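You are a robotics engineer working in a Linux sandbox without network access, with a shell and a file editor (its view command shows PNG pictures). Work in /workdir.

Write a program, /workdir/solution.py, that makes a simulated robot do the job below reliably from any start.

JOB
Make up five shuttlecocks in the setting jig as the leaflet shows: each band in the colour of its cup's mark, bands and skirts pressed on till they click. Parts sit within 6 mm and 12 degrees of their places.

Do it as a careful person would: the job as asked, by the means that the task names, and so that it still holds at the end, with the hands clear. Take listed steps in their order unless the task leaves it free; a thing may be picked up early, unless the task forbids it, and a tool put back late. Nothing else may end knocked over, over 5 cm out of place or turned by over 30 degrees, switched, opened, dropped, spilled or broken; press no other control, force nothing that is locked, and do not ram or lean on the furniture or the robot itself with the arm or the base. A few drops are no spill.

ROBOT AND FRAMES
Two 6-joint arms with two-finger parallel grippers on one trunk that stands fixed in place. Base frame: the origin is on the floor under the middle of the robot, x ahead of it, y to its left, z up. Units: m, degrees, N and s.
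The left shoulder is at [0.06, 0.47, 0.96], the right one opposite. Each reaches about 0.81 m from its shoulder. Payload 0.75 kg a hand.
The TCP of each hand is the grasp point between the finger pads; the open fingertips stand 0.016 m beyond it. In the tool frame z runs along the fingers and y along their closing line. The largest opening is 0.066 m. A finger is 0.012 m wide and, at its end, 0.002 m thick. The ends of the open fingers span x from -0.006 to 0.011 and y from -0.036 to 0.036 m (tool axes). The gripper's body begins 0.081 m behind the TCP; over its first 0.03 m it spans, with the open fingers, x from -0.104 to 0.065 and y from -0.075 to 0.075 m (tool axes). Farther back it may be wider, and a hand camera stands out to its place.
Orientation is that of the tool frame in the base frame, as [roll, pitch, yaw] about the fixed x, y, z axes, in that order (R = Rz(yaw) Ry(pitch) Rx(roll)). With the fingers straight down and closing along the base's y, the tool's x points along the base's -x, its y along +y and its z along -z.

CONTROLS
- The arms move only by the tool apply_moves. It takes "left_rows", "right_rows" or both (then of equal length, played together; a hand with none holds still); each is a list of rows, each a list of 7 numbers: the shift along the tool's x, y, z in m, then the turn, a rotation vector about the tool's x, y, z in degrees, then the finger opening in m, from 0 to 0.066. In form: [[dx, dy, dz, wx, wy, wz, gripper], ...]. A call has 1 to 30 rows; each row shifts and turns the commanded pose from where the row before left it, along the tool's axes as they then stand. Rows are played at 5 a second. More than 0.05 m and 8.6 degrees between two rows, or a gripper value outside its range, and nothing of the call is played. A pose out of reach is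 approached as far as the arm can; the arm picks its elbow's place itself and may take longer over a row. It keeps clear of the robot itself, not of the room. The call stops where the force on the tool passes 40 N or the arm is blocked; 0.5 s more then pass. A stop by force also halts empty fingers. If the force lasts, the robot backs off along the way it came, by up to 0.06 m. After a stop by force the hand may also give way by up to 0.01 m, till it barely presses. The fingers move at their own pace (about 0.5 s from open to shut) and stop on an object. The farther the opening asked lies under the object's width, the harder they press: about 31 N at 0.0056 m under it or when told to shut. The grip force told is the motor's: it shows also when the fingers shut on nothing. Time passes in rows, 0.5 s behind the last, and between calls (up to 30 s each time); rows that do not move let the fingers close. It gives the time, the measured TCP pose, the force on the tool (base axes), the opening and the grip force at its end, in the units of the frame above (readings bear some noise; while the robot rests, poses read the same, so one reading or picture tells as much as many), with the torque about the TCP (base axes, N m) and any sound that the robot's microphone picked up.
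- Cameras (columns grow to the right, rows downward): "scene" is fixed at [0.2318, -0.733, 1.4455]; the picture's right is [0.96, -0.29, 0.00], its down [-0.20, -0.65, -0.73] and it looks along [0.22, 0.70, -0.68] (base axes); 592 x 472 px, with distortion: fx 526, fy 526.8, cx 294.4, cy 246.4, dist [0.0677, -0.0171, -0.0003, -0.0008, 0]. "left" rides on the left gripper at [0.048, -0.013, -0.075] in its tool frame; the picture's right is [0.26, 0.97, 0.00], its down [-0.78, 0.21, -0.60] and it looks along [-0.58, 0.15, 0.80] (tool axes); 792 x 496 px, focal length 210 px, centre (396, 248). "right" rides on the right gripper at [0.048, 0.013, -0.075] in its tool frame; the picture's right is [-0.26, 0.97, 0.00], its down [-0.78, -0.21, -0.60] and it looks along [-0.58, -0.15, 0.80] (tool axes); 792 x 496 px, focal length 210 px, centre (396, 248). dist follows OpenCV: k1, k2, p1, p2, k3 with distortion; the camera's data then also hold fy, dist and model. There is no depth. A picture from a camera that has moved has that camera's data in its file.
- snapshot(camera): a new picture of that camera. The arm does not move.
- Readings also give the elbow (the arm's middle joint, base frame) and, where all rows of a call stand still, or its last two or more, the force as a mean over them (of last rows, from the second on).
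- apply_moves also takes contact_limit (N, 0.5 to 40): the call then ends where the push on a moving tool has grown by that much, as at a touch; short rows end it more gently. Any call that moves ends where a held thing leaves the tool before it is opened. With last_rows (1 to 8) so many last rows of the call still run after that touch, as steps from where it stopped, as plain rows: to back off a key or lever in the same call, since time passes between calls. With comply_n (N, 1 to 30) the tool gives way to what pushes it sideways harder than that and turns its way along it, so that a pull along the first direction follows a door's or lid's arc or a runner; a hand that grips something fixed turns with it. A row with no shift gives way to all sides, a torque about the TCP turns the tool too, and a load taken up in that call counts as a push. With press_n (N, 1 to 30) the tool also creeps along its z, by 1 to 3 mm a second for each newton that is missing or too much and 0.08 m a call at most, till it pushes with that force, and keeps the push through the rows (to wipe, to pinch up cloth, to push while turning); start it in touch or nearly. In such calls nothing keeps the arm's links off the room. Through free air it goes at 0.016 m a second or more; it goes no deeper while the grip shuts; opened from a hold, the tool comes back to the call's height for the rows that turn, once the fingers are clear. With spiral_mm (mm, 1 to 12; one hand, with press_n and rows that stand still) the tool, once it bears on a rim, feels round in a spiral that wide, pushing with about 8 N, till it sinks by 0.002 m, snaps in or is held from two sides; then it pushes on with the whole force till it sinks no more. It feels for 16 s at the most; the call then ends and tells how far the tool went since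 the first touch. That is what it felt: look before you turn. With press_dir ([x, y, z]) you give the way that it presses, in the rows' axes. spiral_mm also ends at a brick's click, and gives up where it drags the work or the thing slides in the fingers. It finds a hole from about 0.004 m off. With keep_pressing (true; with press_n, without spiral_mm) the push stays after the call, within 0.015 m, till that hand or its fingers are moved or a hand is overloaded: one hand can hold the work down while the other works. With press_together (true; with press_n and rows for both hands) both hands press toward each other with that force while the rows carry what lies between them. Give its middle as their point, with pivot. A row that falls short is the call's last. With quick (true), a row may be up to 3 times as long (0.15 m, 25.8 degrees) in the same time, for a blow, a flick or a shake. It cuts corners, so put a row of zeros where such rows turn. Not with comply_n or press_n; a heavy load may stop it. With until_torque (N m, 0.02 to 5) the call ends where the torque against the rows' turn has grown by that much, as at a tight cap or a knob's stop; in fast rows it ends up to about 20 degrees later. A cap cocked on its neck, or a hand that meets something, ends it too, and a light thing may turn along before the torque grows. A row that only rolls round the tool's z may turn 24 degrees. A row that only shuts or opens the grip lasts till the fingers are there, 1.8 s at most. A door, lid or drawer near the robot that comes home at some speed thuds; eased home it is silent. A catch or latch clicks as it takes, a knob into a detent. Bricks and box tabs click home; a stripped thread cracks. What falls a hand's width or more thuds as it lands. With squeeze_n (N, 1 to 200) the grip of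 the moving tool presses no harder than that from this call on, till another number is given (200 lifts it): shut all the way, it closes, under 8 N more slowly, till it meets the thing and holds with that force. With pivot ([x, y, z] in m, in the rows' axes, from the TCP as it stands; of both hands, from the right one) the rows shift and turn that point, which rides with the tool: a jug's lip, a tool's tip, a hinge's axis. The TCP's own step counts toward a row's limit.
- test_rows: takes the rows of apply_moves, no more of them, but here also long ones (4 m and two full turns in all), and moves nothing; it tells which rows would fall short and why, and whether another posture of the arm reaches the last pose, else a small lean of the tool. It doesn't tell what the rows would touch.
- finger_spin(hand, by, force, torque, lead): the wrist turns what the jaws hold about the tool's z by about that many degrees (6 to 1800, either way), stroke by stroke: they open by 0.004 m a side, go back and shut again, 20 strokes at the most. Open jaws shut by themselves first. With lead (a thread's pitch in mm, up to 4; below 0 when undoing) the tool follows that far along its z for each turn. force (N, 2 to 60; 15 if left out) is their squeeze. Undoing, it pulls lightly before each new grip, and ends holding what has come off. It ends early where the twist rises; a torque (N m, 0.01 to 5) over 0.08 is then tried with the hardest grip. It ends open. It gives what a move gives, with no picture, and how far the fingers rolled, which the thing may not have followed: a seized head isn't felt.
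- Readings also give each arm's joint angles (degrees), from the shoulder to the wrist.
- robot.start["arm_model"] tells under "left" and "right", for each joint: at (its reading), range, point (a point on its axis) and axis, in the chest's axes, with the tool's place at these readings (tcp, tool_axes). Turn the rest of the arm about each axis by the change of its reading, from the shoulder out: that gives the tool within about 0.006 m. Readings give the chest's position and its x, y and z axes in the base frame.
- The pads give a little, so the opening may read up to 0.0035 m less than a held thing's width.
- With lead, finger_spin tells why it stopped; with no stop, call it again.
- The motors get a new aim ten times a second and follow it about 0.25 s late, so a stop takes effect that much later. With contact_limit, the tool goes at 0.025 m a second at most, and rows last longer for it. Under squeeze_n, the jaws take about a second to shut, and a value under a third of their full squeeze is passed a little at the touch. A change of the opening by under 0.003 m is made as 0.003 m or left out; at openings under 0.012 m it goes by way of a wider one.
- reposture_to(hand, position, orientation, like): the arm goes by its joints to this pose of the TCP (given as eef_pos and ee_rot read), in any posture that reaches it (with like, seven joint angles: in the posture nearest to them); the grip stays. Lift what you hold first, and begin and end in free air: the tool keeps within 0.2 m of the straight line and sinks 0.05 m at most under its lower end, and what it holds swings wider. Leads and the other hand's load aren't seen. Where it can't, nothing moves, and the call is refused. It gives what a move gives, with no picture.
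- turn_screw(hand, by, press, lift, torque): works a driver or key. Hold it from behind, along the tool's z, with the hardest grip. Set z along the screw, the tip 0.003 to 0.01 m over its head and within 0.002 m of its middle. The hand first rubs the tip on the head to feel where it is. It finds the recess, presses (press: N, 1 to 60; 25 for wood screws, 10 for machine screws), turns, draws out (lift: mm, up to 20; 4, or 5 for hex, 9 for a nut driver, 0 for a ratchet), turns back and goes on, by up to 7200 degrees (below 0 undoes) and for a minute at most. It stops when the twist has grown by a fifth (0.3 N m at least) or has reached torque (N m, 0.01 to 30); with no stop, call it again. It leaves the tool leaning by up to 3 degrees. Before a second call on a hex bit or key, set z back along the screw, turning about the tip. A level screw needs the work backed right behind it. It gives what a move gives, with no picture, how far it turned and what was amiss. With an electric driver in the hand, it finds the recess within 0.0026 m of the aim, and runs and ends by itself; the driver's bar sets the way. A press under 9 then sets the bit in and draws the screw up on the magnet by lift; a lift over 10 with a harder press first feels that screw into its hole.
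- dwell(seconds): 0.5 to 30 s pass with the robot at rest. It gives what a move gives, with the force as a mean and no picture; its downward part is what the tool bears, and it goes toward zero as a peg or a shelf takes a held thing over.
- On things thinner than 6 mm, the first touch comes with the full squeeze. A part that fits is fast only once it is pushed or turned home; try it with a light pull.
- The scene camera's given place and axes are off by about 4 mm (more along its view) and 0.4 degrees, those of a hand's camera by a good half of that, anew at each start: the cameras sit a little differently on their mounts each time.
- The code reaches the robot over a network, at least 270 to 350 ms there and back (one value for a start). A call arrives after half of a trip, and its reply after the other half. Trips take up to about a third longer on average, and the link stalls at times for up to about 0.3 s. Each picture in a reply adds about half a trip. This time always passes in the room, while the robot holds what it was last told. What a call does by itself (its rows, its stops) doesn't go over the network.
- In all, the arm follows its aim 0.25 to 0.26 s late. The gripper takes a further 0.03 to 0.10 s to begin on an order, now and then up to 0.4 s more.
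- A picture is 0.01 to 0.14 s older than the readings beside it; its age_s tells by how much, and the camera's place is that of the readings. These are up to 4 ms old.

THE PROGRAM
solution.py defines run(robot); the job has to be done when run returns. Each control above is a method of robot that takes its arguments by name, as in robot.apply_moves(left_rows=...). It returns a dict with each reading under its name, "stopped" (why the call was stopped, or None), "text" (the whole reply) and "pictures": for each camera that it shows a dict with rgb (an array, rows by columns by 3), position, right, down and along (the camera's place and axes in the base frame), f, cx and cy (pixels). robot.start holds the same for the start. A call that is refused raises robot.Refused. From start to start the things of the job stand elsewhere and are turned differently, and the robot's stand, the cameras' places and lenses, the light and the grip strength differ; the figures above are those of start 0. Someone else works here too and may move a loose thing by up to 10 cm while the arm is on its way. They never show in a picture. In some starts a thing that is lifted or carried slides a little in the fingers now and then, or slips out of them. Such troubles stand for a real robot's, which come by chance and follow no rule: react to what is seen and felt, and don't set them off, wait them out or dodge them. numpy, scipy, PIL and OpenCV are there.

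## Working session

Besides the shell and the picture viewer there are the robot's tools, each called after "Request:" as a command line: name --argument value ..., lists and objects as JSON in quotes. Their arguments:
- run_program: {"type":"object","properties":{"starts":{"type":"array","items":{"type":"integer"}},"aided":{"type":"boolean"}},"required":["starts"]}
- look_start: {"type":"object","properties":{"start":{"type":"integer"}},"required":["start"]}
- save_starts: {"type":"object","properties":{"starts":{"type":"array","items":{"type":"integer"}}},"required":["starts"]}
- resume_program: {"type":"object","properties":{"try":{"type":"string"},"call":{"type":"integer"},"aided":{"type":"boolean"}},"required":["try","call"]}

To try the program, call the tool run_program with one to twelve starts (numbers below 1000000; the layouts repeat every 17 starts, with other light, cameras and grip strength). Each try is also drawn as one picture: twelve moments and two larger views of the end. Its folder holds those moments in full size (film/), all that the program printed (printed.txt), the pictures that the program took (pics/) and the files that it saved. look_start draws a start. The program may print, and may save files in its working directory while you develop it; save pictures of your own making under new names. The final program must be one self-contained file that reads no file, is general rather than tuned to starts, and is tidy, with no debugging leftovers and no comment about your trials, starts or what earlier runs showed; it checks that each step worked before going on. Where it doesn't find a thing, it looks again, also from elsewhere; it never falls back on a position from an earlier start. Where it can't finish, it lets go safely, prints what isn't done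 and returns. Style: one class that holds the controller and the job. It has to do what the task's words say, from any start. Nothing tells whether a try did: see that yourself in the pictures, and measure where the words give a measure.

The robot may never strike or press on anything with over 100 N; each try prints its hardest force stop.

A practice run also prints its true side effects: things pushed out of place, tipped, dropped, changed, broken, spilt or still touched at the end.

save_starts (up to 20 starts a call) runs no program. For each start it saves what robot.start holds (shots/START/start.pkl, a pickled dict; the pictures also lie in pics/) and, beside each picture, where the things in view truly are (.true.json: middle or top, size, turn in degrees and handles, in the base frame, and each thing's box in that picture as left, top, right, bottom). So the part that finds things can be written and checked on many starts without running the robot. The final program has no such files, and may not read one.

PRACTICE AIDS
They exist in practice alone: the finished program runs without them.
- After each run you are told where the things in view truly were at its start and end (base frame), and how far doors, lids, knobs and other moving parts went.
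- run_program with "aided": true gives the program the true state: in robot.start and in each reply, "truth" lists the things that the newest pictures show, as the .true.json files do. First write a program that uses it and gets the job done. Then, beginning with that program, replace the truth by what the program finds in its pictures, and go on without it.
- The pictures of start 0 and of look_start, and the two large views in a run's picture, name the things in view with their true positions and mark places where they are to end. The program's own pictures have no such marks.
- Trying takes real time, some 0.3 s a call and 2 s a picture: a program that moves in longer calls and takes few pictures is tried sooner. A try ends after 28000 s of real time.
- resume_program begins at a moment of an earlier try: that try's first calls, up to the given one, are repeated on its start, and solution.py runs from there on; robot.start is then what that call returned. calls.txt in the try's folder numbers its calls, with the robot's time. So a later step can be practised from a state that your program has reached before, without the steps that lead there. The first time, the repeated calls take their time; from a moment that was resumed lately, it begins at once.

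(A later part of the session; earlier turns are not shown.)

```bash
cd /workdir && cat src/h_work.py src/z_run.py src/f_find.py
```

```text
    # ------------------------------------------------------------ picking up, putting down and pressing

    def undisturbed(self, arm):
        """Whether the loose cones round the hand still stand where they are believed to."""
        near = [cone for cone in self.loose('cone') if cone is not arm.load and apart(cone.pose, self.tool(arm)) < 170]
        matches = [self.recheck([arm.view], copy(cone)) for cone in near]
        return not any(match.shown > 30 and match.quality < FAINT for match in matches)

    def rise(self, arm, height):
        """Lifts the hand straight up, and makes sure of its command if a move has been cut short."""
        done = self.move(arm, lifted(self.tool(arm), height + 30 * arm.adrift), 4)
        if arm.adrift:
            self.reposture(arm, forward(arm.joints))
        return done

    def holds(self, arm):
        return arm.load is not None and arm.width > .4 * arm.grasp.width

    def pick(self, arm, part, grasp, tool):
        """Takes a part up; on the way down it checks twice that the part is still there."""
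        self.use(arm)
        arm.opening = grasp.opening
        tips = apply(tool, hand_shape(arm.opening))[:, 2].min()
        gate = max(body(part)[:, 2].max() - tips, 4) + 2
        aside = grasp.aside * (tool @ grasp.held)[:3, 0] * (tilt_of(part.pose) < 35 * DEG)
        for step, height in ((self.travel, max(88 - tips, gate + 16)), (self.move, gate + 3)):
            if not step(arm, pose(aside + height * UP) @ tool):
                return False
            before = part.pose
            if self.recheck([self.look(arm)], part).quality < FAINT or not self.undisturbed(arm):
                return False
            tool = carried_along(tool, before, part.pose)
        arm.view = None
        if aside.any():
            ready = self.move(arm, pose(aside + 4 * UP) @ tool, 3) and self.descend(arm, pose(aside) @ tool, 2, 1)
        else:
            ready = self.descend(arm, tool, gate + 2, .7 if arm.opening == OPEN else 2)
        for _ in range(4):
            ready = ready and self.move(arm, lifted(tool, 1.5 if aside.any() else 2.5), 2) and self.descend(arm, tool, .2, .7)
            if self.tool(arm)[2, 3] > tool[2, 3] - 2.2 and apart(self.tool(arm), tool) < 2:
                break
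        if not (ready and self.grip(arm, 0) and -6 < arm.width - grasp.width < 3.5):
            return False
        part.pose = tool @ grasp.held
        arm.load, arm.held, arm.grasp = part, inverse(self.tool(arm)) @ part.pose, grasp
        arm.held[1, 3] -= apply(arm.held, grasp.height * UP)[1]
        return self.rise(arm, 10) and self.holds(arm)

    def check_load(self, arm):
        """Looks how the part sits in the fingers and takes that over if it has slid; tells how far it has risen."""
        view, part, before = self.look(arm), arm.load, arm.held
        shift, degrees = KINDS[part.kind].blur
        doubt = wobble(arm.grasp.height, arm.held[:3, :3].T, (1, .3, 2), (1.2, 2, 1))
        near, far = (fit([(view, inverse(arm.camera) @ arm.held)], scale * doubt, part_outline(part.kind, part.colour))
                     for scale in (1, 25))
        match = far if far.hits > 1.3 * near.hits and far.quality > LIKELY else near
        if match.quality > FAINT and (length(match.step[:3]) > shift or length(match.step[3:5]) > degrees * DEG):
            arm.held = arm.held @ nudge(match.step)
        return (self.tool(arm) @ (arm.held - before))[2, 3]

    def press(self, arm, goal, gate, most):
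        """Feeds the tool down to a pose, pushing harder wherever it sticks; tells how far above that pose it ends.

        It pushes only lightly where it sticks high up, and gives up where the tool is drawn aside.
        """
        going = self.move(arm, lifted(goal, gate + 4), 3) and self.descend(arm, goal, gate, .6)
        push, above = 0, self.tool(arm)[2, 3] - goal[2, 3]
        while going and push <= (most if above < gate / 2 else LIGHT) and above > -gate / 2 and not self.clicked:
            going = self.push_step(arm, lifted(goal, above - 1.4), push)
            if not going or apart(self.tool(arm), goal) > 3.5:
                break
            sunk = above - (self.tool(arm)[2, 3] - goal[2, 3])
            above, push = above - sunk, push + min(push + 1, 3) if sunk < .6 else push * (sunk < 2.2 or push > LIGHT)
        if going:
            self.push_step(arm, self.tool(arm))
        return above

    def put(self, arm, place, cup=None):
        """Sets the held part down at a pose and tells whether it stays there; a band is pressed on at once."""
        part, entry, self.clicked = arm.load, KINDS[arm.load.kind].entry, False
        snug = part.kind != 'cone' and any(apart(place, seat) < 2 for seat in self.seats(part.kind))
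        planned = place @ inverse(arm.held)
        if not self.travel(arm, lifted(planned, entry + 14)):
            return False
        for attempt, offset in enumerate(NUDGES):
            self.check_load(arm)
            goal = pose((*offset, 0)) @ place @ inverse(arm.held)
            joints = self.joints_for(arm, goal)
            if tilt_of(inverse(planned) @ goal) > 18 * DEG or (np.clip(joints, *STOPS) != joints).any():
                return False
            above = self.press(arm, goal, entry + 1, FIRM['band'] if part.kind == 'band' and cup is not None else LIGHT)
            if part.kind == 'skirt':
                above += self.check_load(arm)
            if self.clicked or above < (2.1 + .3 * attempt if snug else 8) or not self.holds(arm):
                break
            self.rise(arm, max(entry + 8 - above, 4))
        else:
            return False
        self.release(arm)
        part.pose = place
        if self.clicked and place[2, 3] > KINDS['cork'].height:
            part.cup = int(length(CUPS - place[:2, 3]).argmin())
        return part.kind == 'band' and cup is not None or self.recheck([self.look(arm)], part).quality > LIKELY

    def release(self, arm):
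        """Opens the fingers and lifts them off whatever is between them."""
        if arm.opening < 8:
            self.grip(arm, arm.width + 12)
        tall, arm.load = arm.load and arm.load.kind == 'skirt', None
        self.rise(arm, 34 if tall else 20)

    def let_go(self, arm):
        """Sets whatever a hand still holds down on a free place, tilted as it may be, and lifts the open hand clear."""
        if self.holds(arm):
            kind, heights = arm.load.kind, self.heights(arm.load)
            maps = with_margins(heights)
            ways = [self.prices([arm.grasp], place, maps) + (tilt_of(place),) for place in self.free_places(kind, True)]
            ways = [(price[arm.side, 0] + 3 * tilt, tools[arm.side, 0]) for price, tools, tilt in ways]
            for price, tool in sorted(ways, key=lambda way: way[0])[:3]:
                place = tool @ arm.grasp.held
                if tilt_of(inverse(arm.grasp.held) @ arm.held) > 10 * DEG:
                    place = resting(heights, kind, apply(place, [KINDS[kind].bulk * UP])[:, :2], (tool @ arm.held)[:3, :3])[0]
                if np.isfinite(price) and self.holds(arm) and self.rise(arm, 10):
                    self.put(arm, place)
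        if self.holds(arm):
            clearance = gap(heights, apply(self.tool(arm) @ arm.held, KINDS[kind].shape))
            self.press(arm, lifted(self.tool(arm), -clearance), 8, 1)
        if arm.load:
            arm.view = None
        self.release(arm)

    def press_home(self, part, cup):
        """Presses a band or skirt that sits on its cork; tells whether it has clicked."""
        maps = with_margins(self.heights(part, *(other for other in self.parts if other.cup == cup)))
        price, tools = self.prices(PRESSES[part.kind], in_jig(part.kind, cup), maps, RESERVE)
        side, way = np.unravel_index((price + [[.5 * arm.parked] for arm in self.arms]).argmin(), price.shape)
        arm, tool, gate, self.clicked = self.arms[side], tools[side, way], 16 if part.kind == 'skirt' else 7, False
        if np.isinf(price[side, way]):
            return False
        self.use(arm)
        arm.opening = PRESSES[part.kind][way].opening
        if self.travel(arm, lifted(tool, gate + 16)) and arm.width < arm.opening + 4:
            self.look(arm)
            self.press(arm, tool, gate, FIRM[part.kind])
            self.grip(arm, .6 * arm.opening)
        self.rise(arm, gate + 20)
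        arm.view = None
        if not self.clicked:
            self.failures.append(tool)
            self.refusals += 1
        return self.clicked

    # ------------------------------------------------------------ the job

    def carry_out(self, leg):
        """Does one leg and tells whether it worked; if not, what is still held goes back or to a free place."""
        arm, part = leg.arm, leg.part
        picked = self.pick(arm, part, leg.grasp, leg.tool)
        if picked and part.kind == 'band':
            self.refusals = 0
        if picked and self.put(arm, leg.place, leg.cup):
            return True
        if arm.load is None or self.holds(arm):
            self.failures.append(leg.place @ inverse(leg.grasp.held) if picked else leg.tool)
        self.let_go(arm)
        return False

    def advance(self, kind, cup):
        """Does the next thing that a step of the leaflet calls for; tells whether it worked, or None if there is none.

        A band that refuses twice to click is taken to be upside down.
        """
        for arm in self.arms:
            arm.view = None
        parts = [part for part in self.loose() if (part.kind, part.colour) == self.wanted(kind, cup)]
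        part = next((part for part in parts if sits(part, in_jig(kind, cup))), None)
        if part and kind == 'band' and self.refusals >= 2:
            part.pose = upended(kind, in_jig(kind, cup))
        elif part:
            if kind not in PRESSES or self.press_home(part, cup):
                part.pose, part.cup = in_jig(kind, cup), cup
            return part.cup == cup
        leg = parts and self.next_leg(parts, cup)
        return self.carry_out(leg) if leg else None

    def unfinished(self):
        done = [(part.kind, part.cup) for part in self.parts]
        return [step for step in STEPS if step not in done]

    def work(self):
        """Always works at the leaflet's first open step; after a setback the table is looked over anew."""
        self.survey(self.find_bearings())
        effort = Counter()
        while self.unfinished():
            kind, cup = step = self.unfinished()[0]
            if effort[step] > PATIENCE:
                raise RuntimeError(f'no {kind} could be fitted in cup {cup + 1}')
            worked = self.advance(kind, cup)
            effort[step] += 15 if worked is None else 1 if worked else 3
            if worked and not self.unfinished():
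                worked = self.inspect([self.look_at(spot, 170) for spot in CUPS[::-2]])
            if not worked:
                self.survey([arm.view for arm in self.arms if arm.view])

    def finish(self):
        """Empties the hands, takes them clear of the work and tells what is left to do."""
        for arm in self.arms:
            try:
                if arm.load:
                    self.let_go(arm)
                if not arm.parked:
                    self.park(arm)
            except (RuntimeError, self.robot.Refused) as error:
                print(f'The {arm.name} arm could not be parked: {error}')
        left = [f'the {kind} of cup {cup + 1}' for kind, cup in self.unfinished()]
        left += ['a band or skirt that was heard to pop off again'] * self.popped
        print(f'Not done: {", ".join(left)}.' if left else 'All five shuttlecocks are made up.')


def run(robot):
    job = ShuttleJob(robot)
    try:
        job.work()
    except (RuntimeError, robot.Refused) as error:
        print(f'Giving up: {error}')
    finally:
        job.finish()

    # ------------------------------------------------------------ finding the station and the parts

    def find_station(self):
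        """Slides a plan of the station over what all three cameras see of the table."""
        self.station = pose((0, 0, TABLE_HEIGHT))
        cell, layers = 4, np.array([layer(name) for name in ('table', 'tray', 'pale')])
        ground = np.moveaxis(np.mgrid[-100:1000:cell, -700:800:cell, 5:6], 0, -1)[:, :, 0]
        seen = 0
        for view, blur in [(self.scene(), 1)] + [(self.snapshot(arm), 4) for arm in self.arms]:
            seen = seen + cv2.GaussianBlur(share(view, pixels_of(view, ground)[:, :, None], layers).astype(np.float32), (0, 0), blur)
        corner, best = np.array([-200, -360]), -np.inf
        for yaw in np.arange(-20, 21) * DEG:
            plan = np.zeros((150, 220, 3), np.float32)
            for margin in (16, 0):
                for centre, half, _, _, colour, _ in PLATES:
                    outline = centre + np.array([(1, 1), (1, -1), (-1, -1), (-1, 1)]) * np.add(half, margin)
                    value = (1, -1, -1) if margin else (-1, 1, 0) if colour == 'tray' else (-1, 0, 1)
                    fill_hull(plan, ((outline @ about_z(yaw)[:2, :2].T - corner) / cell)[:, ::-1], value)
            _, score, _, (column, row) = cv2.minMaxLoc(cv2.matchTemplate(seen, plan, cv2.TM_CCORR))
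            if score > best:
                best, found = score, pose((*(ground[row, column, :2] - corner), TABLE_HEIGHT), about_z(yaw))
        self.station = found

    def find_bearings(self):
        """Finds the cameras on the hands, the station on the table, and the hands over the station."""
        for bearing, reach, height in ((48, 350, 210), (38, 380, 260), (58, 360, 290)):
            for arm in self.arms:
                self.reposture(arm, self.lookout(arm, bearing * DEG, reach, height, 25 * DEG))
                arm.errors, arm.doubt = 0 * arm.errors, ARM_DOUBT
            if all([self.calibrate_camera(arm) for arm in self.arms]):
                self.find_station()
                views = [self.look(arm) for arm in self.arms]
                if all(view.placed for view in views):
                    return views
        raise RuntimeError('the jig and its trays were not found')

    def overview(self):
        """The scene camera's view with both arms out of the way, in a list that is empty if it shows too little."""
        for arm in self.arms:
            if not arm.parked:
                self.park(arm)
        view = self.scene()
        match = fit([(view, np.eye(4))], spread(4, 4, 7, [.5 * DEG] * 3), station_outline(view.pose))
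        view.pose = view.pose @ inverse(nudge(match.step))
        light, table, tray = view.layers[[layer('thread'), layer('table'), layer('tray')]] / 255
        arms = cv2.morphologyEx(np.uint8((light < .35) & (table + tray < .3)), cv2.MORPH_OPEN, np.ones((27, 27), np.uint8))
        view.clear = view.clear & ~arms
        return [view] if match.hits >= 40 and match.quality > .2 else []

    def nearer_arm(self, spot):
        """The arm that is nearer to a spot on the table, and the way from its shoulder to that spot."""
        ways = [(arm, apply(self.station, (*spot, 0)) - SHOULDER[arm.name]) for arm in self.arms]
        return min(ways, key=lambda way: length(way[1]))

    def cleared(self, tools):
        """Lifts poses of the open hand till it is well clear of all things."""
        return lifted(tools, np.maximum(25 - gap(widened(self.heights(), 20), apply(tools, hand_shape(OPEN))), 0))

    def look_from(self, arm, tool):
        self.use(arm)
        arm.opening = OPEN
        self.travel(arm, tool)
        return self.look(arm)

    def look_at(self, spot, height):
        """A view of a spot on the table from the nearer hand, which stands that high."""
        arm, (x, y, _) = self.nearer_arm(spot)
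        tilt = np.clip((np.hypot(x, y) - 380) / 14, 0, 25) * DEG
        reach = np.clip(np.hypot(x, y) + 65 - (height + 60) * np.tan(tilt + 18 * DEG), 300, 570)
        command = self.lookout(arm, -np.sign(SHOULDER[arm.name][1]) * np.arctan2(y, x), reach, height, tilt)
        return self.look_from(arm, self.cleared(self.tool(arm, backward(command))))

    def study(self, spot):
        """Close views of a spot from three sides, as far as the nearer hand can get there."""
        arm, (x, y, _) = self.nearer_arm(spot)
        lean, spin, back = lattice((-15, 0, 15, 30, 45), np.arange(-120, 121, 20), (0, 60, 120)).T
        tools = (pose((*spot, 15), about_z(np.arctan2(y, x)) @ about_y(-lean * DEG) @ about_z(spin * DEG))
                 @ pose(np.c_[-40 - back / 2, 0 * back, 90 + back], about_y(np.pi)))
        tools = self.cleared(lifted(tools, np.maximum(105 - tools[:, 2, 3], 0)))
        price = strain(self.joints_for(arm, tools)) + (lean / 25) ** 2 + back / 20
        chosen = {(price + ((spin - side) / 25) ** 2).argmin(): side for side in (-100, 0, 100)}
        return [self.look_from(arm, tools[number]) for number in chosen if np.isfinite(price[number])]

    def find_surroundings(self, views):
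        """Adds the leaflet to the height map, and whatever covers the table to both sides of the station."""
        guesses = lattice(np.arange(170, 480, 10), np.arange(-260, 300, 14), np.arange(-36, 37, 4) * DEG)
        places = pose(guesses * (1, 1, 0), about_z(guesses[:, 2]))
        rim = walk(np.array([(74, -210, 128), LEAFLET[0], LEAFLET[1], (74, 210, 128)]), 30)
        inner, outer = rim * (1, .95, 1) + (5, 0, 9), rim * (1, 1.05, 1) - (10, 0, 0) * (rim[:, 2:] == 0)
        score = sum(((1 - share(view, pixels_of(view, apply(places, inner)), layer('table')))
                     * share(view, pixels_of(view, apply(places, inner)), layer('pale'))
                     * share(view, pixels_of(view, apply(places, outer)), layer('table'))).sum(1) for view in views)
        self.leaflet = places[score.argmax()]
        x, y, _ = np.moveaxis(apply(inverse(self.leaflet), GROUND), -1, 0)
        tent = np.clip(1.74 * (x + 8), 0, 262) * (abs(y) < 222) * (x < 220)
        bare = np.max([share(view, pixels_of(view, GROUND), layer('table')) for view in views], 0) > .3
        beside = (widened(np.uint8(bare), 8) == 0) & (abs(GROUND[..., 1]) > HALF_WIDTH) & (GROUND[..., 0] > -60)
        self.ground = np.maximum(station_heights(), np.maximum(tent, beside * np.where(GROUND[..., 0] > 320, 262, 80))).astype(np.float32)

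    def read_marks(self, views):
        spots = np.array([lattice((x - 33, x - 25, x + 25, x + 33), y + np.arange(-18, 19, 3), 7) for x, y in CUPS])
        votes = [sum(share(view, pixels_of(view, spots), layer(colour)).sum(1) for view in views) for colour in COLOURS]
        self.marks = [COLOURS[index] for index in np.argmax(votes, 0)]

    def lookalikes(self, colour):
        """The corners of whatever else has a band's colour: some of the jig's marks, and the leaflet."""
        marks = [lattice(*zip(np.subtract(centre, half), np.add(centre, half)), top)
                 for (centre, half, top, *_), mark in zip(MARKS, np.repeat(self.marks, 2)) if mark == colour]
        return marks and marks + [apply(self.leaflet, LEAFLET)]

    def facing(self, views, kind, colour, spot):
        """The sharpest views of a part at a spot; what stands before it or looks like it is covered."""
        around = spot + lattice((-12, 0, 12), (-12, 0, 12), 0)
        worth = [visible(view, pixels_of(view, around)).sum() * view.focal[0] / length(view.pose[:3, 3] - spot) for view in views]
        views = [views[number] for number in np.argsort(worth)[::-1][:5] if worth[number]]
        parts = [part for part in self.parts if length(middle(part)[:2] - spot[:2]) > 8]
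        for number, view in enumerate(views):
            eye = view.pose[:3, 3]
            hiding = [body(part)[::5] for part in parts
                      if (part.kind, part.colour) == (kind, colour) or length(middle(part) - eye) < length(spot - eye) - 12]
            views[number] = covered(view, hiding + self.lookalikes(colour))
            views[number].plain = covered(view, [JIG, apply(self.leaflet, LEAFLET)]).clear
        return views

    def refine(self, views, part, shift, degrees):
        """Corrects a loose part's pose, which is about this far off, by laying its outline onto the views."""
        doubt = wobble(KINDS[part.kind].bulk, part.pose[:3, :3].T, (shift, shift, shift / 2), [degrees] * 3)
        sunk = part.kind == 'cone' and any(sits(part, in_jig('cone', cup)) for cup in range(len(CUPS)))
        outline = part_outline(part.kind, part.colour, 45 if sunk else -9)
        match = fit([(view, inverse(view.pose) @ part.pose) for view in views], doubt, outline)
        if match.quality > SURE:
            part.pose = settled(self.ground, self.seats(part.kind), part.kind, part.pose @ nudge(match.step))
        return match

    def recheck(self, views, part):
        """Corrects the pose of a part that is believed to be known."""
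        return self.refine(self.facing(views, part.kind, part.colour, middle(part)), part, 2, 3)

    def examine(self, views, kind, colour, spot):
        """The part that suits the views best among those that stand or lie near a spot."""
        model, heights, guesses = KINDS[kind], self.heights(), []
        views = self.facing(views, kind, colour, np.r_[spot, heights[under(spot)] + model.height / 2])
        seats = [seat for seat in self.seats(kind) if length(seat[:2, 3] - spot) < 10]
        spots = spot + lattice(*[np.arange(-4, 5) * model.size / 8] * 2)
        for degrees in (0, *model.lying):
            for heading in range(0, 360, 30 if degrees % 180 else 360):
                axes = about_z(heading * DEG) @ about_y(degrees * DEG)
                low, high = (resting(below, kind, spots, axes) for below in (self.ground, heights))
                places = np.r_[low, high[high[:, 2, 3] > low[:, 2, 3] + 1]]
                scores = likeness(views, part_outline(kind, colour), places, 7) + .7 * filling(views, kind, colour, places)
                guesses.append((scores.max() + .05 * (degrees % 180 == 0), places[scores.argmax()]))
        parts = []
        for place in seats + [place for _, place in sorted(guesses, key=lambda guess: -guess[0])[:8]]:
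            part = SimpleNamespace(kind=kind, colour=colour, pose=place, cup=None)
            match = self.refine(views, part, *((2, 3) if len(parts) < len(seats) else (model.size / 8, 13)))
            filled = 0 if kind == 'band' else filling(views, kind, colour, part.pose[None])[0]
            seated = any(sits(part, seat) for seat in seats)
            part.sureness = match.quality + min(filled, .15) + (.05 if seated else -.05)
            part.merit = match.quality * match.hits * (1 + filled) * (2.6 if kind == 'band' else 1.4) ** seated
            parts.append(part)
        return max(parts, key=lambda part: part.merit)

    def sites(self, views, kind, colour):
        """The spots at which a part's colour shows from all sides without a known thing being there."""
        points, votes, seen = GROUND + np.multiply.outer(self.ground + min(KINDS[kind].bulk, 25), UP), 0, .5
        known = [body(part)[::5] for part in self.parts if part.kind != 'cork' or kind != 'band']
        for view in views:
            view = covered(view, known + self.lookalikes(colour) + [JIG] * (kind in ('cork', 'skirt')))
            pixels, weight = pixels_of(view, points), view.focal[0] / length(points - view.pose[:3, 3])
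            for name in KINDS[kind].fills:
                votes = votes + weight * share(view, pixels, layer(name or colour))
            seen = seen + weight * visible(view, pixels)
        within = (self.ground < 30) & (GROUND[..., 0] > -85) & ((abs(GROUND[..., 1]) < HALF_WIDTH) | (kind == 'cone'))
        votes = np.float32(votes / seen * within)
        votes = cv2.GaussianBlur(votes, (0, 0), max(KINDS[kind].size / 4, 9) / CELL)
        peaks = (votes == widened(votes, 12)) & (votes > .3 * votes.max())
        return list(GROUND[peaks][np.argsort(-votes[peaks])[:12], :2])

    def missing(self):
        """The kind and colour of each part that the job needs and that isn't known to be anywhere."""
        needed = Counter(self.wanted(kind, cup) for kind, cup in STEPS)
        return needed - Counter((part.kind, part.colour) for part in self.parts)

    def wanted(self, kind, cup):
        return kind, self.marks[cup] if kind == 'band' else None

    def take_stock(self, views, former):
        """Finds these parts anew, and any missing: on seats and where they were, where their colour shows, and on the jig."""
        self.parts = self.others(*former)
        for stage in ('known', 'colour', 'colour', 'jig'):
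            for kind, colour in reversed(self.missing()):
                if stage == 'known':
                    spots = [seat[:2, 3] for seat in self.seats(kind)]
                    spots += [middle(part)[:2] for part in former if (part.kind, part.colour) == (kind, colour)]
                elif stage == 'colour':
                    spots = self.sites(views, kind, colour)
                else:
                    spots = lattice(*(np.linspace(low + 8, high - 8, int((high - low) / KINDS[kind].size) + 1)
                                      for low, high in zip(JIG[0, :2], JIG[-1, :2])))
                found = [self.examine(views, kind, colour, spot) for spot in np.unique(np.round(spots), axis=0)
                         if self.vacant(kind, spot)]
                for part in sorted(found, key=lambda part: -part.sureness):
                    if part.sureness > SURE and self.vacant(kind, middle(part)) and self.missing()[kind, colour]:
                        self.parts.append(part)

    def vacant(self, kind, spot):
        """Whether no part of a kind is known to be at a point, or over a spot on the table."""
        return all(length(middle(part)[:len(spot)] - spot) > .5 * KINDS[kind].size for part in self.parts if part.kind == kind)

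    def inspect(self, views):
        """Whether the last part of each cup is still in place; a cork or cone that isn't counts as loose again."""
        tops = [part for part in self.parts if part.cup is not None and part.kind != 'band'
                and not any(other.cup == part.cup and other.pose[2, 3] > part.pose[2, 3] for other in self.parts)]
        for part in tops:
            seen = copy(part)
            match = self.recheck(views, seen)
            if part.kind == 'skirt' and match.shown > 200 and match.quality < FAINT / 2:
                raise RuntimeError(f'the shuttlecock of cup {part.cup + 1} has left it')
            if part.kind != 'skirt' and match.shown > 20 and (match.quality < FAINT or not sits(seen, part.pose)):
                part.pose, part.cup = seen.pose, None
        return all(part.cup is not None for part in tops)

    def survey(self, views):
        """Looks over the whole table, then closely at each stray part and wherever a missing one may be."""
        first, views = self.leaflet is None, views + self.overview()
        if first:
            self.find_surroundings(views)
        views += [self.look_at(spot, height) for *spot, height in SURVEY]
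        if first:
            self.find_surroundings(views)
            self.read_marks(views)
        self.inspect(views)
        self.take_stock(views, self.loose())
        studied = []
        for attempt in range(3):
            odd = [part for part in self.loose() if (tilt_of(part.pose) > 0 if part.kind == 'cone' else strays(part))]
            spots, count = [middle(part)[:2] for part in odd], len(studied)
            for wanted in self.missing():
                spots += self.sites(views, *wanted)[:2] + [np.mean(pair, 0) for pair in zip(CUPS, CUPS[1:]) if attempt]
            for spot in sorted(spots, key=lambda spot: spot[1]):
                if all(length(spot - other) > 25 for other in studied):
                    studied.append(spot)
                    views += self.study(spot)
            if len(studied) > count:
                self.take_stock(views, odd)
```

```bash
cd /workdir && cat src/e_core.py src/b_model.py; cat dev/x_base.py dev/x6.py
```

```text
# ---------------------------------------------------------------- the controller and the job

# What lies between an arm's readings and its true pose: joint offsets, sag, slack, a nudge of its base, one of its tool.
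OFFSETS, SAG, SLACK, BASE, TOOL = (slice(first, first + 6) for first in range(0, 30, 6))
ARM_DOUBT = spread(np.array([1.5, 1, 1, 3.5, 2.5, 2, 0, .4, .5, .3, .4, 0, .05, .08, .08, .2, .25, .1]) * DEG,
                   [12, 12, 6, .4 * DEG, .4 * DEG, DEG, 1, 1, 1, .2 * DEG, .2 * DEG, 0])
# How far a joint's command has to lead it, by: nothing, the weight on it, the way it moves, that way times the weight.
LEAD = np.array([(0, 0, .15, 0), (0, -.82, .33, .36), (0, -.75, .48, 0),
                 (0, -.3, .13, 0), (0, -.1, .22, 0), (0, 0, .17, 0)]) * DEG
LEAD_SIGMA = np.array([(.03, 0, .05, 0), (.2, .2, .15, .15), (.2, .25, .15, .15),
                       (.08, .2, .06, 0), (.08, .15, .08, .05), (.05, 0, .08, 0)]) * DEG
STILL = np.array([.03, .03, .04, .1, .07, .3]) * DEG
STIFFNESS = np.array([40, 265, 220, 120, 120, 50]) * 1000.
# Pushes in newtons: the most for setting a part down, the least that counts as hard, and the most for a click.
LIGHT, HARD, FIRM = 3, 9, {'band': 27, 'skirt': 33}
# How much of its outline has to be found for a part to count as seen: anywhere, where it was put, or where it was.
SURE, LIKELY, FAINT = .4, .3, .2
# Where a part is tried, one after the other, until it goes in.
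NUDGES = [(0, 0), (0, 0), (1.4, 0), (-1.4, 0), (0, 1.4), (0, -1.4)]
# The effort after which a step is given up: a move counts 1, a setback 3, and finding no way 15.
PATIENCE = 70
# The spots that a survey looks at, and the hand's height for each.
SURVEY = [(20, 380, 200), (170, 370, 200), (150, 170, 240), (0, 185, 130), (0, 75, 130),
          (0, -105, 120), (0, -230, 120), (170, -70, 240), (230, -330, 240), (20, -380, 200)]


def lead_terms(joints, way):
    weight = weight_on(joints)
    return np.stack([np.ones_like(weight), weight, way, way * abs(weight)], -1)


class ShuttleJob:
    def __init__(self, robot):
        self.robot = robot
        self.arms = [SimpleNamespace(name=name, side=side, errors=np.zeros(30), doubt=ARM_DOUBT, camera=HAND_CAMERA[name], table=None,
                                     joints=None, opening=OPEN, load=None, view=None, parked=False, adrift=False, lead=LEAD.copy(),
                                     lead_doubt=np.array([spread(row) for row in LEAD_SIGMA])) for side, name in enumerate(SHOULDER)]
        self.station = pose((0, 0, TABLE_HEIGHT))
        self.ground = station_heights()
        self.leaflet = None
        self.marks = []
        self.parts = []
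        self.failures = []
        self.refusals = 0
        self.clicked = self.popped = False
        self.note(robot.start)
        for arm in self.arms:
            arm.command = forward(arm.joints)

    # ------------------------------------------------------------ where the hands truly are

    def note(self, reply):
        """Takes over the readings of a reply."""
        self.clicked |= bool(re.search(r'heard:.*(snap|click)', reply['text']))
        self.popped |= bool(re.search(r'heard:.*pop', reply['text']))
        for arm in self.arms:
            axes = Rotation.from_euler('xyz', reply[arm.name + '_ee_rot'], degrees=True).as_matrix()
            joints = backward(pose(np.array(reply[arm.name + '_eef_pos']) * 1000 - SHOULDER[arm.name], axes))
            if arm.joints is not None:
                kept = np.ones(30)
                kept[SLACK] = np.exp(-length(joints - arm.joints) / (60 * DEG))
                arm.errors, arm.doubt = arm.errors * kept, arm.doubt * np.outer(kept, kept) + ARM_DOUBT * (1 - kept ** 2)
            arm.joints, arm.width = joints, reply[arm.name + '_width'] * 1000
        return reply

    def base(self, arm, errors):
        return inverse(self.station) @ pose(SHOULDER[arm.name]) @ nudge(errors[BASE])

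    def tool(self, arm, joints=None, errors=None):
        """The tool's true pose in the station, by default for the present readings."""
        joints, errors = arm.joints if joints is None else joints, arm.errors if errors is None else errors
        links = joints + errors[OFFSETS] + errors[SLACK] + errors[SAG] * weight_on(joints)
        return self.base(arm, errors) @ forward(links) @ nudge(errors[TOOL])

    def joints_for(self, arm, tool):
        """The readings at which the tool truly has a pose."""
        errors = arm.errors
        links = backward(inverse(self.base(arm, errors)) @ tool @ inverse(nudge(errors[TOOL])))
        joints = links - errors[OFFSETS] - errors[SLACK]
        return joints - errors[SAG] * weight_on(joints)

    def snapshot(self, arm):
        """A view from a hand's camera, with the fingers marked as covering it."""
        view = develop(self.robot.snapshot(camera=arm.name)['pictures'][arm.name], arm.table)
        arm.table, view.pose = view.table, self.tool(arm) @ arm.camera
        return covered(view, [apply(self.tool(arm), hull) for hull in hand_hulls(arm.width)])

    def scene(self):
        picture = self.robot.snapshot(camera='scene')['pictures']['scene']
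        view = develop(picture)
        axes = np.transpose([picture[axis] for axis in ('right', 'down', 'along')])
        view.pose = inverse(self.station) @ pose(np.array(picture['position']) * 1000, axes)
        return view

    def look(self, arm):
        """Takes a picture and learns from the station's edges in it where the hand truly is."""
        view, tool = self.snapshot(arm), self.tool(arm)
        effect = np.array([between(np.eye(4), inverse(self.tool(arm, errors=arm.errors + 1e-4 * change)) @ tool)
                           for change in np.eye(30)]).T / 1e-4
        doubt = effect @ arm.doubt @ effect.T + spread([.15] * 3, [.07 * DEG] * 3)
        if arm.load:
            arm.load.pose = tool @ arm.held
        bare = covered(view, [body(part)[::5] for part in self.parts])
        match = fit([(bare, inverse(arm.camera))], doubt, station_outline(tool))
        view.placed = match.hits >= 40 and match.quality > .2
        if view.placed:
            gain = arm.doubt @ effect.T @ inverse(doubt)
            arm.doubt = arm.doubt - gain @ (doubt - match.doubt) @ gain.T
            arm.errors = arm.errors + gain @ match.step
            view.pose = self.tool(arm) @ arm.camera
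        arm.view = view
        return view

    def calibrate_camera(self, arm):
        """Finds how the camera sits on the hand from the open fingers in its picture."""
        view = develop(self.robot.snapshot(camera=arm.name)['pictures'][arm.name])
        frame = inverse(HAND_CAMERA[arm.name])
        match = fit([(view, frame)], spread([2.5] * 3, [.2 * DEG] * 3), finger_outline(arm.width))
        if match.quality > .5:
            arm.camera = inverse(frame @ nudge(match.step))
        return match.quality > .5

    # ------------------------------------------------------------ moving

    def reposture(self, arm, command):
        """Goes to a commanded pose through free air; afterwards the arm's command is known for certain."""
        position = (command[:3, 3] + SHOULDER[arm.name]) / 1000
        angles = Rotation.from_matrix(command[:3, :3]).as_euler('xyz', degrees=True)
        with suppress(self.robot.Refused):
            self.note(self.robot.reposture_to(hand=arm.name, position=position.tolist(), orientation=angles.tolist()))
            arm.command, arm.adrift = command, False

    def play(self, arm, commands, **options):
        """Sends commanded poses as rows; tells whether all of them were played."""
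        rows = []
        for command in commands:
            step = between(np.eye(4), inverse(arm.command) @ command)
            for pieces in range(int(max(length(step[:3]) / 48, length(step[3:]) / (8.4 * DEG))) + 1, 0, -1):
                step = between(np.eye(4), inverse(arm.command) @ command) / pieces
                shift, degrees = step[:3].round(1), (step[3:] / DEG).round(2)
                rows.append([*(shift / 1000).tolist(), *degrees.tolist(), arm.opening / 1000])
                arm.command = arm.command @ nudge(np.r_[shift, degrees * DEG])
        for first in range(0, len(rows), 30):
            reply = self.note(self.robot.apply_moves(**{arm.name + '_rows': rows[first:first + 30]}, **options))
            if reply['stopped'] or 'approached as far' in reply['text']:
                arm.command, arm.adrift = forward(arm.joints), True
                return False
        return True

    def aim_for(self, arm, joints, way):
        """The commanded joints that bring the true ones to a place as they move this way."""
        return np.clip(joints + (lead_terms(joints, way) * arm.lead).sum(-1), *STOPS)

    def learn_lead(self, arm, way, moved):
        """Refines the friction and droop of the joints that have just moved through free air."""
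        terms, lead = lead_terms(arm.joints, way), backward(arm.command) - arm.joints
        for joint in np.flatnonzero(moved):
            doubt = arm.lead_doubt[joint] + spread(LEAD_SIGMA[joint] * .06)
            scatter = terms[joint] @ doubt @ terms[joint] + (.12 * DEG) ** 2
            surprise = np.clip(lead[joint] - terms[joint] @ arm.lead[joint], -2 * scatter ** .5, 2 * scatter ** .5)
            gain = doubt @ terms[joint] / scatter
            arm.lead[joint] += gain * surprise
            arm.lead_doubt[joint] = doubt - np.outer(gain, gain) * scatter

    def ramp(self, arm, aim, stride):
        """Commands that lead evenly from the present one to these commanded joints."""
        count = int(length(between(arm.command, forward(aim))[:3]) / stride) + 1
        return list(forward(np.linspace(backward(arm.command), aim, count + 1)[1:]))

    def line(self, arm, start, goal):
        """The joints along a straight line between two true poses."""
        steps = np.linspace(0, 1, 12)[:, None] * between(start, goal)
        tools = pose(start[:3, 3] + steps[:, :3], Rotation.from_rotvec(steps[:, 3:]).as_matrix() @ start[:3, :3])
        return np.clip(self.joints_for(arm, tools), *STOPS)

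    def follow(self, arm, legs, pace):
        """Moves through free air along lines of joints, slowly near their ends and by pace mm a row between."""
        path, ways, arm.trim = [], [], np.zeros(3)
        for leg in legs:
            strides = np.maximum(length(np.diff(forward(leg)[:, :3, 3], axis=0)), 220 * abs(np.diff(leg, axis=0)).max(1))
            walked, stops = np.r_[0, np.cumsum(strides + 1e-6)], [0]
            first, last = 1 if leg is legs[0] else 6, .5 if leg is legs[-1] else 5
            while stops[-1] < walked[-1]:
                stops.append(stops[-1] + min(pace, first + stops[-1], last + (walked[-1] - stops[-1]) / 2))
            path += list(np.transpose([np.interp(stops[1:], walked, joint) for joint in leg.T]))
            change = leg[-1] - leg[0]
            ways += [np.sign(change) * (abs(change) > STILL)] * (len(stops) - 1)
        commands = list(forward(self.aim_for(arm, np.array(path), np.array(ways))))
        wind_up = self.ramp(arm, self.aim_for(arm, arm.joints, ways[0] * (0, .7, .6, 0, .3, 0)), 2.5)
        done = self.play(arm, wind_up + commands + commands[-1:])
        if done and not arm.adrift:
            self.learn_lead(arm, ways[-1], abs(change) > .5 * DEG)
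        return done

    def move(self, arm, goal, pace=4.):
        return self.follow(arm, [self.line(arm, self.tool(arm), goal)], pace)

    def travel(self, arm, goal):
        """Rises as far as it takes to clear all things, swings across by the joints and comes straight down."""
        start, heights, shape = self.tool(arm), widened(self.heights(arm.load), 14), hand_shape(max(arm.width, arm.opening))
        if arm.load:
            shape = np.r_[shape, apply(arm.held, KINDS[arm.load.kind].shape[::3])]
        for level in range(0, 450, 8):
            high = [lifted(end, max(level - end[2, 3], 0)) for end in (start, goal)]
            across = np.linspace(*np.clip(self.joints_for(arm, np.array(high)), *STOPS), 40)
            if gap(heights, apply(self.tool(arm, across), shape)).min() > 12:
                break
        rise = [self.line(arm, start, high[0])] if level > start[2, 3] else []
        fall = [self.line(arm, high[1], goal)] if level > goal[2, 3] else []
        return self.follow(arm, rise + [across] + fall, 30)

    def push_step(self, arm, goal, push=0.):
        """A small step toward a true pose, with so many newtons downward on top of it.

        In a hard push shoulder and elbow both lean downward: set against each other, they would read as a great force.
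        """
        start, joints = self.tool(arm), self.joints_for(arm, pose(arm.trim * (push < HARD)) @ goal)
        way = np.sign(joints - arm.joints) * (abs(joints - arm.joints) > 2 * STILL)
        if push >= HARD:
            way[1:3] = 1, .5
        lever = (forward(joints + 1e-4 * np.eye(6)) - forward(joints))[:, 2, 3] / 1e-4
        commands = self.ramp(arm, self.aim_for(arm, joints - push * lever / STIFFNESS, way), 1.5)
        done = self.play(arm, commands + 2 * commands[-1:])
        if apart(start, self.tool(arm)) < .3:
            arm.trim = np.clip(arm.trim + between(self.tool(arm), goal)[:3] * (.6, .6, 0), -1.2, 1.2)
        return done

    def descend(self, arm, goal, gate, within):
        """Comes down to gate mm above a pose in small steps, each of which also works off the sideways error."""
        for _ in range(7):
            tool = self.tool(arm)
            above = tool[2, 3] - goal[2, 3]
            if above < gate + 1.2 and apart(tool, goal) < within:
                break
            if not self.push_step(arm, lifted(goal, np.clip(above - .3, gate - .7, max(gate, above - 2.5)))):
                return False
        return True

    def grip(self, arm, opening):
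        arm.opening = min(opening, OPEN)
        return self.play(arm, [arm.command] * 2)

    def lookout(self, arm, bearing, reach, height, tilt):
        """A pose from the shoulder, facing inward by a bearing, in which the hand's camera overlooks the table."""
        heading = about_z(-np.sign(SHOULDER[arm.name][1]) * bearing)
        return pose(heading @ (reach, 0, TABLE_HEIGHT + height - SHOULDER[arm.name][2]), heading @ about_y(np.pi - tilt))

    def park(self, arm):
        """Takes an arm out of the other one's way, high and clear of the work."""
        command = self.lookout(arm, 12 * DEG, 330, 230, 10 * DEG)
        if not (self.travel(arm, self.tool(arm, backward(command))) or self.travel(arm, self.tool(arm, backward(command)))):
            raise RuntimeError(f'the {arm.name} arm is blocked')
        self.reposture(arm, command)
        arm.parked = True

    def use(self, arm):
        """Leaves the table to one arm."""
        for other in self.arms:
            if other is not arm and not other.parked:
                self.park(other)
        arm.parked = False


# ---------------------------------------------------------------- what the station, the parts and the hand are like
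< truncated lines 267-278 >
...ners[-1:]])


def revolved(*profile):
    """Points all over a round thing."""
    return circles(walk(profile, 2), int(3 * max(profile)[0]))


def loft(stride, *sections):
    """Points all over a block that runs through rectangles, each given as (z, x from, x to, y from, y to)."""
    points, levels = [], walk(sections, 1.3 * stride)
    for number, (z, *sides) in enumerate(levels):
        xs, ys = (np.linspace(low, high, int((high - low) / stride) + 2) for low, high in (sides[:2], sides[2:]))
        ends = number in (0, len(levels) - 1)
        points += [lattice(xs, ys, z)] if ends else [lattice(xs, sides[2:], z), lattice(sides[:2], ys, z)]
    return np.concatenate(points)


TABLE_HEIGHT = 740.
# What lies farther to the side than this doesn't belong to the job.
HALF_WIDTH = 480
CUPS = [(130, y) for y in (188, 104, 20, -64, -148)]
CUP = revolved((0, 8), (13.3, 8), (13.3, 22.8), (17.5, 22.8))
COLOURS = ('red', 'green', 'blue')
# Plates: middle, half size, height of the top and of the edge that faces a camera, colour, colour around.
PLATES = [((130, 20), (39.9, 199.9), 6.1, 4.6, 'pale', 'table'), ((0, 120), (24, 125), 4, .3, 'tray', 'table'),
          ((0, -170), (24, 125), 4, .3, 'tray', 'table'), ((110, 350), (114, 66), 4, .3, 'tray', 'table')]
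MARKS = [((x + side, y), (6.9, 19.9), 6.9, 6.9, 'mark', 'pale') for x, y in CUPS for side in (29, -29)]
JIG = lattice((90, 170), (-180, 220), (0, 8))
LEAFLET = np.array([(0, -210, 0), (0, 210, 0), (148, 210, 257), (148, -210, 257), (200, 210, 0), (200, -210, 0)], float)

# The parts are round, and profiles give (radius, height) from a part's foot up.
# size: how large it is; bulk: the height of its widest part.
# lying: the tilts at which it may come to rest; laid: those at which it is laid down on purpose.
# pieces: the convex pieces that make its outline, each with how far its colour goes inward; slop: how ragged that is.
# rings: circles on it, as radius (below zero round a hole), height, both layers, depth, slop and shading.
# blur: the shift and the degrees by which the hand's camera can misjudge it between the fingers.
# seats: its places on the tray; holder: their shape. Its foot is at seated there and at fitted in the jig, and from
# entry above that it has to be in line.
KINDS = {
    'cork': SimpleNamespace(
        shape=revolved((0, 0), (4, 0), (11, 5.5), (13, 12), (13, 17), (12, 22.6), (0, 22.6)),
        height=22.6, size=26., bulk=12., lying=(25, 48, 70, 90, 115, 150, 180), laid=(88, 112),
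        colour='cork', slop=.3, blur=(1.4, 4),
        pieces=[(6, [(4, -1.5), (8.3, .9), (11, 3.9), (12.4, 6.9), (13, 10.9), (13, 16.7), (11.7, 22)])],
        rings=[(11.4, 22, 'tan', 'not tan', 5, .8, -1), (-6, 22, 'tan', 'dark', 5, .1, 0)],
        fills={'white': [(4, 1), (8, 3.5), (10.5, 8), (11.5, 13), (11.5, 17)], 'tan': [(3, 22), (7.5, 22), (9.5, 22)]},
        seats=[(0, y) for y in (216, 168, 120, 72, 24)], holder=revolved((0, 6), (12, 6), (12, 11), (14.5, 11)),
        seated=6., fitted=8.4, entry=10.),
    'band': SimpleNamespace(
        shape=revolved((13, 0), (13, 5.7)),
        height=5.7, size=24., bulk=3., lying=(18, 40, 74, 90), laid=(74,), colour='mark', blur=(3.5, 12),
        pieces=[], rings=[(12.5, 2.85, None, None, 3, .2, 0)], fills={None: [(12.5, 2), (12.5, 3.7)]},
        seats=[(0, y) for y in (-74, -122, -170, -218, -266)], holder=revolved((0, 19), (10, 19), (10, 16), (13, 16)),
        seated=16., fitted=25., entry=6.),
    'skirt': SimpleNamespace(
        shape=revolved((0, 0), (5.5, 0), (5.5, 5.2), (12.8, 5.2), (32, 63), (30, 67)),
        height=67., size=60., bulk=52., lying=(20, 50, 72, 95, 180), laid=(72,), colour='pale', slop=.8, blur=(.5, 1),
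        pieces=[(20, [(12.8, 5.2), (31.2, 55), (33, 64), (31, 67)])],
        rings=[(14.5, 18, 'thread', 'thread', 3, .1, 0), (18.25, 30.2, 'thread', 'thread', 3, .1, 0)],
        fills={'pale': [(8, 7), (21, 42), (24, 49), (27, 56), (28, 62)]},
        seats=[(65, 308), (155, 308), (20, 392), (110, 392), (200, 392)],
        holder=revolved((0, 7), (8, 7), (8, 12), (15, 12)), seated=7., fitted=25.6, entry=5.2),
    'cone': SimpleNamespace(
        shape=revolved((0, 0), (14, 0), (18.4, 15), (3.6, 15), (3.6, 50), (8.3, 50), (8.3, 69.5), (0, 69.5)),
        height=69.5, size=48., bulk=12., lying=(74, 101), laid=(101,), colour='orange', slop=.2, blur=(5, 4),
        pieces=[(18, [(14, 0), (18.4, 15)]), (4, [(3.6, 15), (3.6, 50)]), (8, [(8.3, 50), (8.3, 69.5)])], rings=[],
        fills={'orange': [(10, 3), (15, 12), (7, 14), (1, 25), (1, 42), (6, 54), (6, 66)]},
        seats=[], holder=None, seated=0., fitted=42., entry=11.)}
# A skirt's vanes, which hide its threads, reach from the first of these circles to the second.
VANES = ((21, 38), (31, 66))
# The leaflet's order: the first shuttlecock on its own, then the other four, one kind of part after the other.
# The tall parts begin at the end that is farthest from where they are kept.
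STEPS = [(kind, 0) for kind in KINDS] + [(kind, 5 - cup if kind == 'skirt' else cup) for kind in KINDS for cup in range(1, 5)]

# Hues as log(G / R) + log(B / G) j, counted from the table's, and how far they may stray.
HUES = {'table': (0, .2), 'tray': (.5j, .35), 'pale': (-.29 + .24j, .22), 'red': (-1.6 + .25j, .9),
        'green': (.7 - .4j, .65), 'blue': (.45 + .9j, .6), 'orange': (-1.1 - .8j, .8), 'tan': (-.55 - .05j, .3)}
LAYERS = [*HUES, 'mark', 'white', 'cork', 'dark', 'thread']

HAND_CAMERA = {'left': pose((47.6, -12.25, -74.87), about_z(-14.83 * DEG) @ about_y(-36.63 * DEG) @ about_z(90 * DEG)),
               'right': pose((47.58, 11.98, -74.36), about_z(14.84 * DEG) @ about_y(-36.63 * DEG) @ about_z(90 * DEG))}
# The finger on the tool's +y side, counted from its pad: its crisp edges, and the corners of a hull round it.
FINGER_EDGES = [((-2.9, .27, 12.65), (-23.03, 5.79, -43.85), 24), ((5.1, .03, 16.11), (.55, -.03, 16.02), 4),
                ((15.74, 17.85, -21.53), (8.83, 3.84, 11.83), 16)]
FINGER_HULL = np.array([(-2, 0, 16), (8, 0, 16), (8, 2.1, 16), (-2, 2.1, 16), (-26, 6.4, -51), (29, 6, -51),
                        (17, 20, -25), (-15, 27, -40), (19, 27, -38)], float)
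FINGERTIPS = np.array([2.8, 0, 16])
FINGER_ROOT = lattice((-27, 29), (6, 27), (-48, -74))
PALM = lattice((-116, 25), (-100, 100), (-74, -110))
FINGER = loft(6, (16, -2, 8, 0, 2), (-40, -22, 26, 5, 27), (-74, -27, 29, 6, 27))
BODY = np.concatenate([loft(10, (-74, -41, 27, -77, 77), (-110, -41, 27, -77, 77)),
                       loft(10, (-70, 27, 66, -25, 25), (-111, 27, 66, -25, 25)),
                       loft(10, (-90, -116, -41, -23, 23), (-140, -116, -41, -23, 23)),
                       loft(16, (-110, -35, 35, -35, 35), (-230, -35, 35, -35, 35))])


def hand_shape(opening):
    finger = FINGER + (0, opening / 2, 0)
    return np.concatenate([finger, finger * (1, -1, 1), BODY])


def hand_hulls(opening):
    """What its own camera sees of a hand."""
    return [PALM] + [(hull + (0, opening / 2, 0)) * (1, side, 1) for hull in (FINGER_HULL, FINGER_ROOT) for side in (1, -1)]


def layer(name):
    """The index of a colour layer of a picture; 'not red' stands for all that isn't red."""
    return LAYERS.index(name[4:]) + len(LAYERS) if name.startswith('not ') else LAYERS.index(name)


def station_edges():
    """Points along the plates' edges: x, y, both heights, outward direction, depth of the plate, both layers."""
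    rows = []
    for middle, half, top, facing, inside, outside in PLATES + MARKS:
        for out in np.array([(1, 0), (-1, 0), (0, 1), (0, -1)]):
            along = abs(out[::-1])
            count = int(along @ half)
            for part in (np.arange(count) + 1) / (count + 1) * 2 - 1:
                rows.append([*(middle + (out + part * along) * half), top, facing, *out, abs(out) @ half,
                             layer(inside), layer(outside)])
    return np.array(rows)


STATION_EDGES = station_edges()


import pickle, time, traceback, resource
from PIL import Image
np.set_printoptions(suppress=True, linewidth=250, precision=1)
class Spy:
    def __init__(s, robot):
        s.r = robot; s.start = robot.start; s.Refused = robot.Refused; s.n = 0; s.truth = robot.start.get('truth'); s.pic = None
    def __getattr__(s, k):
        f = getattr(s.r, k)
        def g(**kw):
            s.n += 1
            r = f(**kw)
            if r.get('truth'): s.truth = r['truth']
            if k == 'snapshot':
                s.pic = {a: b for a, b in r['pictures'][kw['camera']].items() if a != 'rgb'}
                Image.fromarray(np.uint8(r['pictures'][kw['camera']]['rgb'])).save('p%04d.jpg' % s.n, quality=96, subsampling=0)
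            return r
        return g
LAST = [None]; FITS = []; _fit = fit
def fit(*a):
    LAST[0] = _fit(*a); FITS.append(LAST[0]); return LAST[0]
def brief(T): return '%s/%.0f' % (T[:3, 3], tilt_of(T) / DEG)
class X(ShuttleJob):
    def __init__(s, robot):
        s.log = []; s.txt = open('log.txt', 'w'); s.tag = ''; s.t0 = time.time()
        super().__init__(Spy(robot))
    def say(s, *a):
        print('[%d]' % s.robot.n, *a, file=s.txt, flush=True)
    def note(s, reply):
        s.reply = reply
        ex = [l[:200] for l in reply['text'].split('\n') if l and not l.startswith(('left_', 'right_', 'clock', 'chest', 'left joints allow', 'right joints allow', 'stops so far'))]
        if s.robot.n and (ex or reply['stopped']): s.say('TEXT', reply['stopped'] and 'STOP', ex)
        return super().note(reply)
    def force(s, arm): return np.array(s.reply[arm.name + '_wrist_force']) @ about_z(arm.joints[0])
    def follow(s, arm, legs, pace):
        r = super().follow(arm, legs, pace); Z = about_z(arm.joints[0])
        s.say('go', arm.name[0], 'at', s.tool(arm)[:3, 3], 'err', between(s.tool(arm, legs[-1][-1]), s.tool(arm))[:3] @ Z, 'top %.0f' % s.tool(arm, np.concatenate(legs))[:, 2, 3].max(), 'w %.1f' % arm.width)
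        return r
    def grip(s, arm, opening, **kw):
        r = super().grip(arm, opening, **kw)
        s.say('grip', arm.name[0], '%.0f' % opening, 'w %.1f' % arm.width, s.reply[arm.name + '_grasp_force'], 'at', s.tool(arm)[:3, 3])
        return r
    def scene(s):
        v = super().scene(); s.log.append(dict(kind='scene', n=s.robot.n, pic=s.robot.pic, pose=v.pose, truth=s.robot.truth, tag=s.tag)); return v
    def look(s, arm):
        T0 = s.tool(arm)
        v = super().look(arm); m = LAST[0]; e = between(T0, s.tool(arm)); Z = about_z(arm.joints[0]); v.n = s.robot.n
        s.say('look', arm.name[0], s.tag, 'innov', e[:3] @ Z, e[3:] @ Z / DEG, m.hits, '%.2f' % m.quality)
        s.log.append(dict(kind='look', hand=arm.name, tag=s.tag, n=s.robot.n, pic=s.robot.pic, q=arm.joints, pose=v.pose, camera=arm.camera, T0=T0, hits=m.hits, quality=m.quality, width=arm.width, truth=s.robot.truth, station=s.station, errors=arm.errors, table=v.table,
                          held=arm.held if arm.load else None, load=arm.load and dict(vars(arm.load)), parts=[dict(vars(p)) for p in s.parts], leaflet=s.leaflet))
        return v
    def push_step(s, arm, goal, push=0.):
        s.most = max(getattr(s, 'most', 0), push); r = super().push_step(arm, goal, push); Z = about_z(arm.joints[0])
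        s.say('push', '%.0f' % push, 'z %.1f' % s.tool(arm)[2, 3], 'err', between(goal, s.tool(arm))[:3] @ Z, 'F', s.force(arm).round(), 'w %.1f' % arm.width)
        return r
    def true_of(s, part):
        if not hasattr(s, 'org'): s.org = np.r_[np.round((s.station[:2, 3] - (35, 0)) / 50) * 50 + (35, 0), 740]
        c = apply(part.pose, KINDS[part.kind].height / 2 * UP)
        T = [(np.array(t['centre']) * 1000 - s.org - c, t.get('tilt', 0)) for t in s.robot.truth or [] if part.kind in t['name'] and 'centre' in t]
        if not T: return ''
        d, t = min(T, key=lambda x: length(x[0])); return 'true %s/%d' % (d, t) if length(d) < 40 else ''
    def survey(s, views):
        s.tag = 'survey'; s.say('SURVEY'); s.quiet = True
        super().survey(views); s.quiet = False
        s.say('STOCK', 'missing', list(s.missing().elements()), [(p.kind, brief(p.pose), s.true_of(p)) for p in s.loose() if not any(np.allclose(p.pose, q) for q in seats_for(p.kind))])
    def refine(s, views, part, *a):
        b = part.pose; m = super().refine(views, part, *a)
        if not s.quiet and m.shown: s.say('refine', part.kind, brief(b), 'step', m.step[:3], m.step[3:5] / DEG, 'q %.2f/%d' % (m.quality, m.shown), s.true_of(part))
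        return m
    def pick(s, arm, part, grasp, tool):
        s.tag = part.kind + ' pick'; s.say('PICK', arm.name, part.kind, part.colour or '', brief(part.pose), 'grasp %.0f' % (180 - tilt_of(grasp.held) / DEG), 'q', (s.joints_for(arm, tool) / DEG).round())
        r = super().pick(arm, part, grasp, tool)
        if not r: s.say('PICK FAILED')
        return r
    def check_load(s, arm):
        h = arm.held; del FITS[:]; r = super().check_load(arm); m = FITS[-1] if FITS[-1].hits > 1.3 * FITS[-2].hits else FITS[-2]
        before = s.true_of(SimpleNamespace(kind=arm.load.kind, pose=s.tool(arm) @ h))
        s.say('LOAD', apply(nudge(m.step), arm.grasp.height * UP) - arm.grasp.height * UP, m.step[3:5] / DEG, 'q %.2f' % m.quality, 'w %.1f' % arm.width, before, '' if arm.held is h else 'SLID ' + s.true_of(SimpleNamespace(kind=arm.load.kind, pose=s.tool(arm) @ arm.held)))
        return r
    def inspect(s, views):
        q = s.quiet; s.quiet = False; r = super().inspect(views); s.quiet = q
        if not r: s.say('NOTE inspection failed')
        return r
    def press_home(s, part, cup):
        s.tag = 'press'; r = super().press_home(part, cup); arm = [a for a in s.arms if not a.parked]
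        if arm: s.robot.snapshot(camera=arm[0].name); s.say('HOME', arm[0].name[0].upper() + '%.0f' % (180 - tilt_of(s.tool(arm[0])) / DEG), 'ok' if r else 'FAILED', s.true_of(SimpleNamespace(kind=part.kind, pose=in_jig(part.kind, cup))))
        return r
    def press(s, arm, goal, *a):
        s.most = 0; n = s.robot.n; r = super().press(arm, goal, *a); s.say('PRESS' if arm.load else 'PRESS TIPS', s.robot.n - n, 'calls', 'above %.1f' % r, 'push', s.most, 'click', s.clicked, 'w %.1f' % arm.width); return r
    def put(s, arm, place, cup=None):
        part = arm.load; s.tag = part.kind + ' put'; s.say('PUT', cup, brief(place), 'q', (s.joints_for(arm, place @ inverse(arm.held)) / DEG).round())
        r = super().put(arm, place, cup); s.say('PUT', 'ok' if r else 'FAILED', s.true_of(SimpleNamespace(kind=part.kind, pose=place)) if part.kind != 'band' else ''); return r
    def main(s):
        try: s.go()
        except Exception as e: print(repr(e)); s.say(traceback.format_exc())
        pickle.dump(s.log, open('log.pkl', 'wb')); print('calls', s.robot.n, 'clock', s.reply['clock'], 'cpu %.0f real %.0f' % (time.process_time(), time.time() - s.t0), 'MB', resource.getrusage(0).ru_maxrss // 1000)
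class X1(X):
    def go(s):
        try: s.work()
        finally: s.finish()
def run(robot): X1(robot).main()
```

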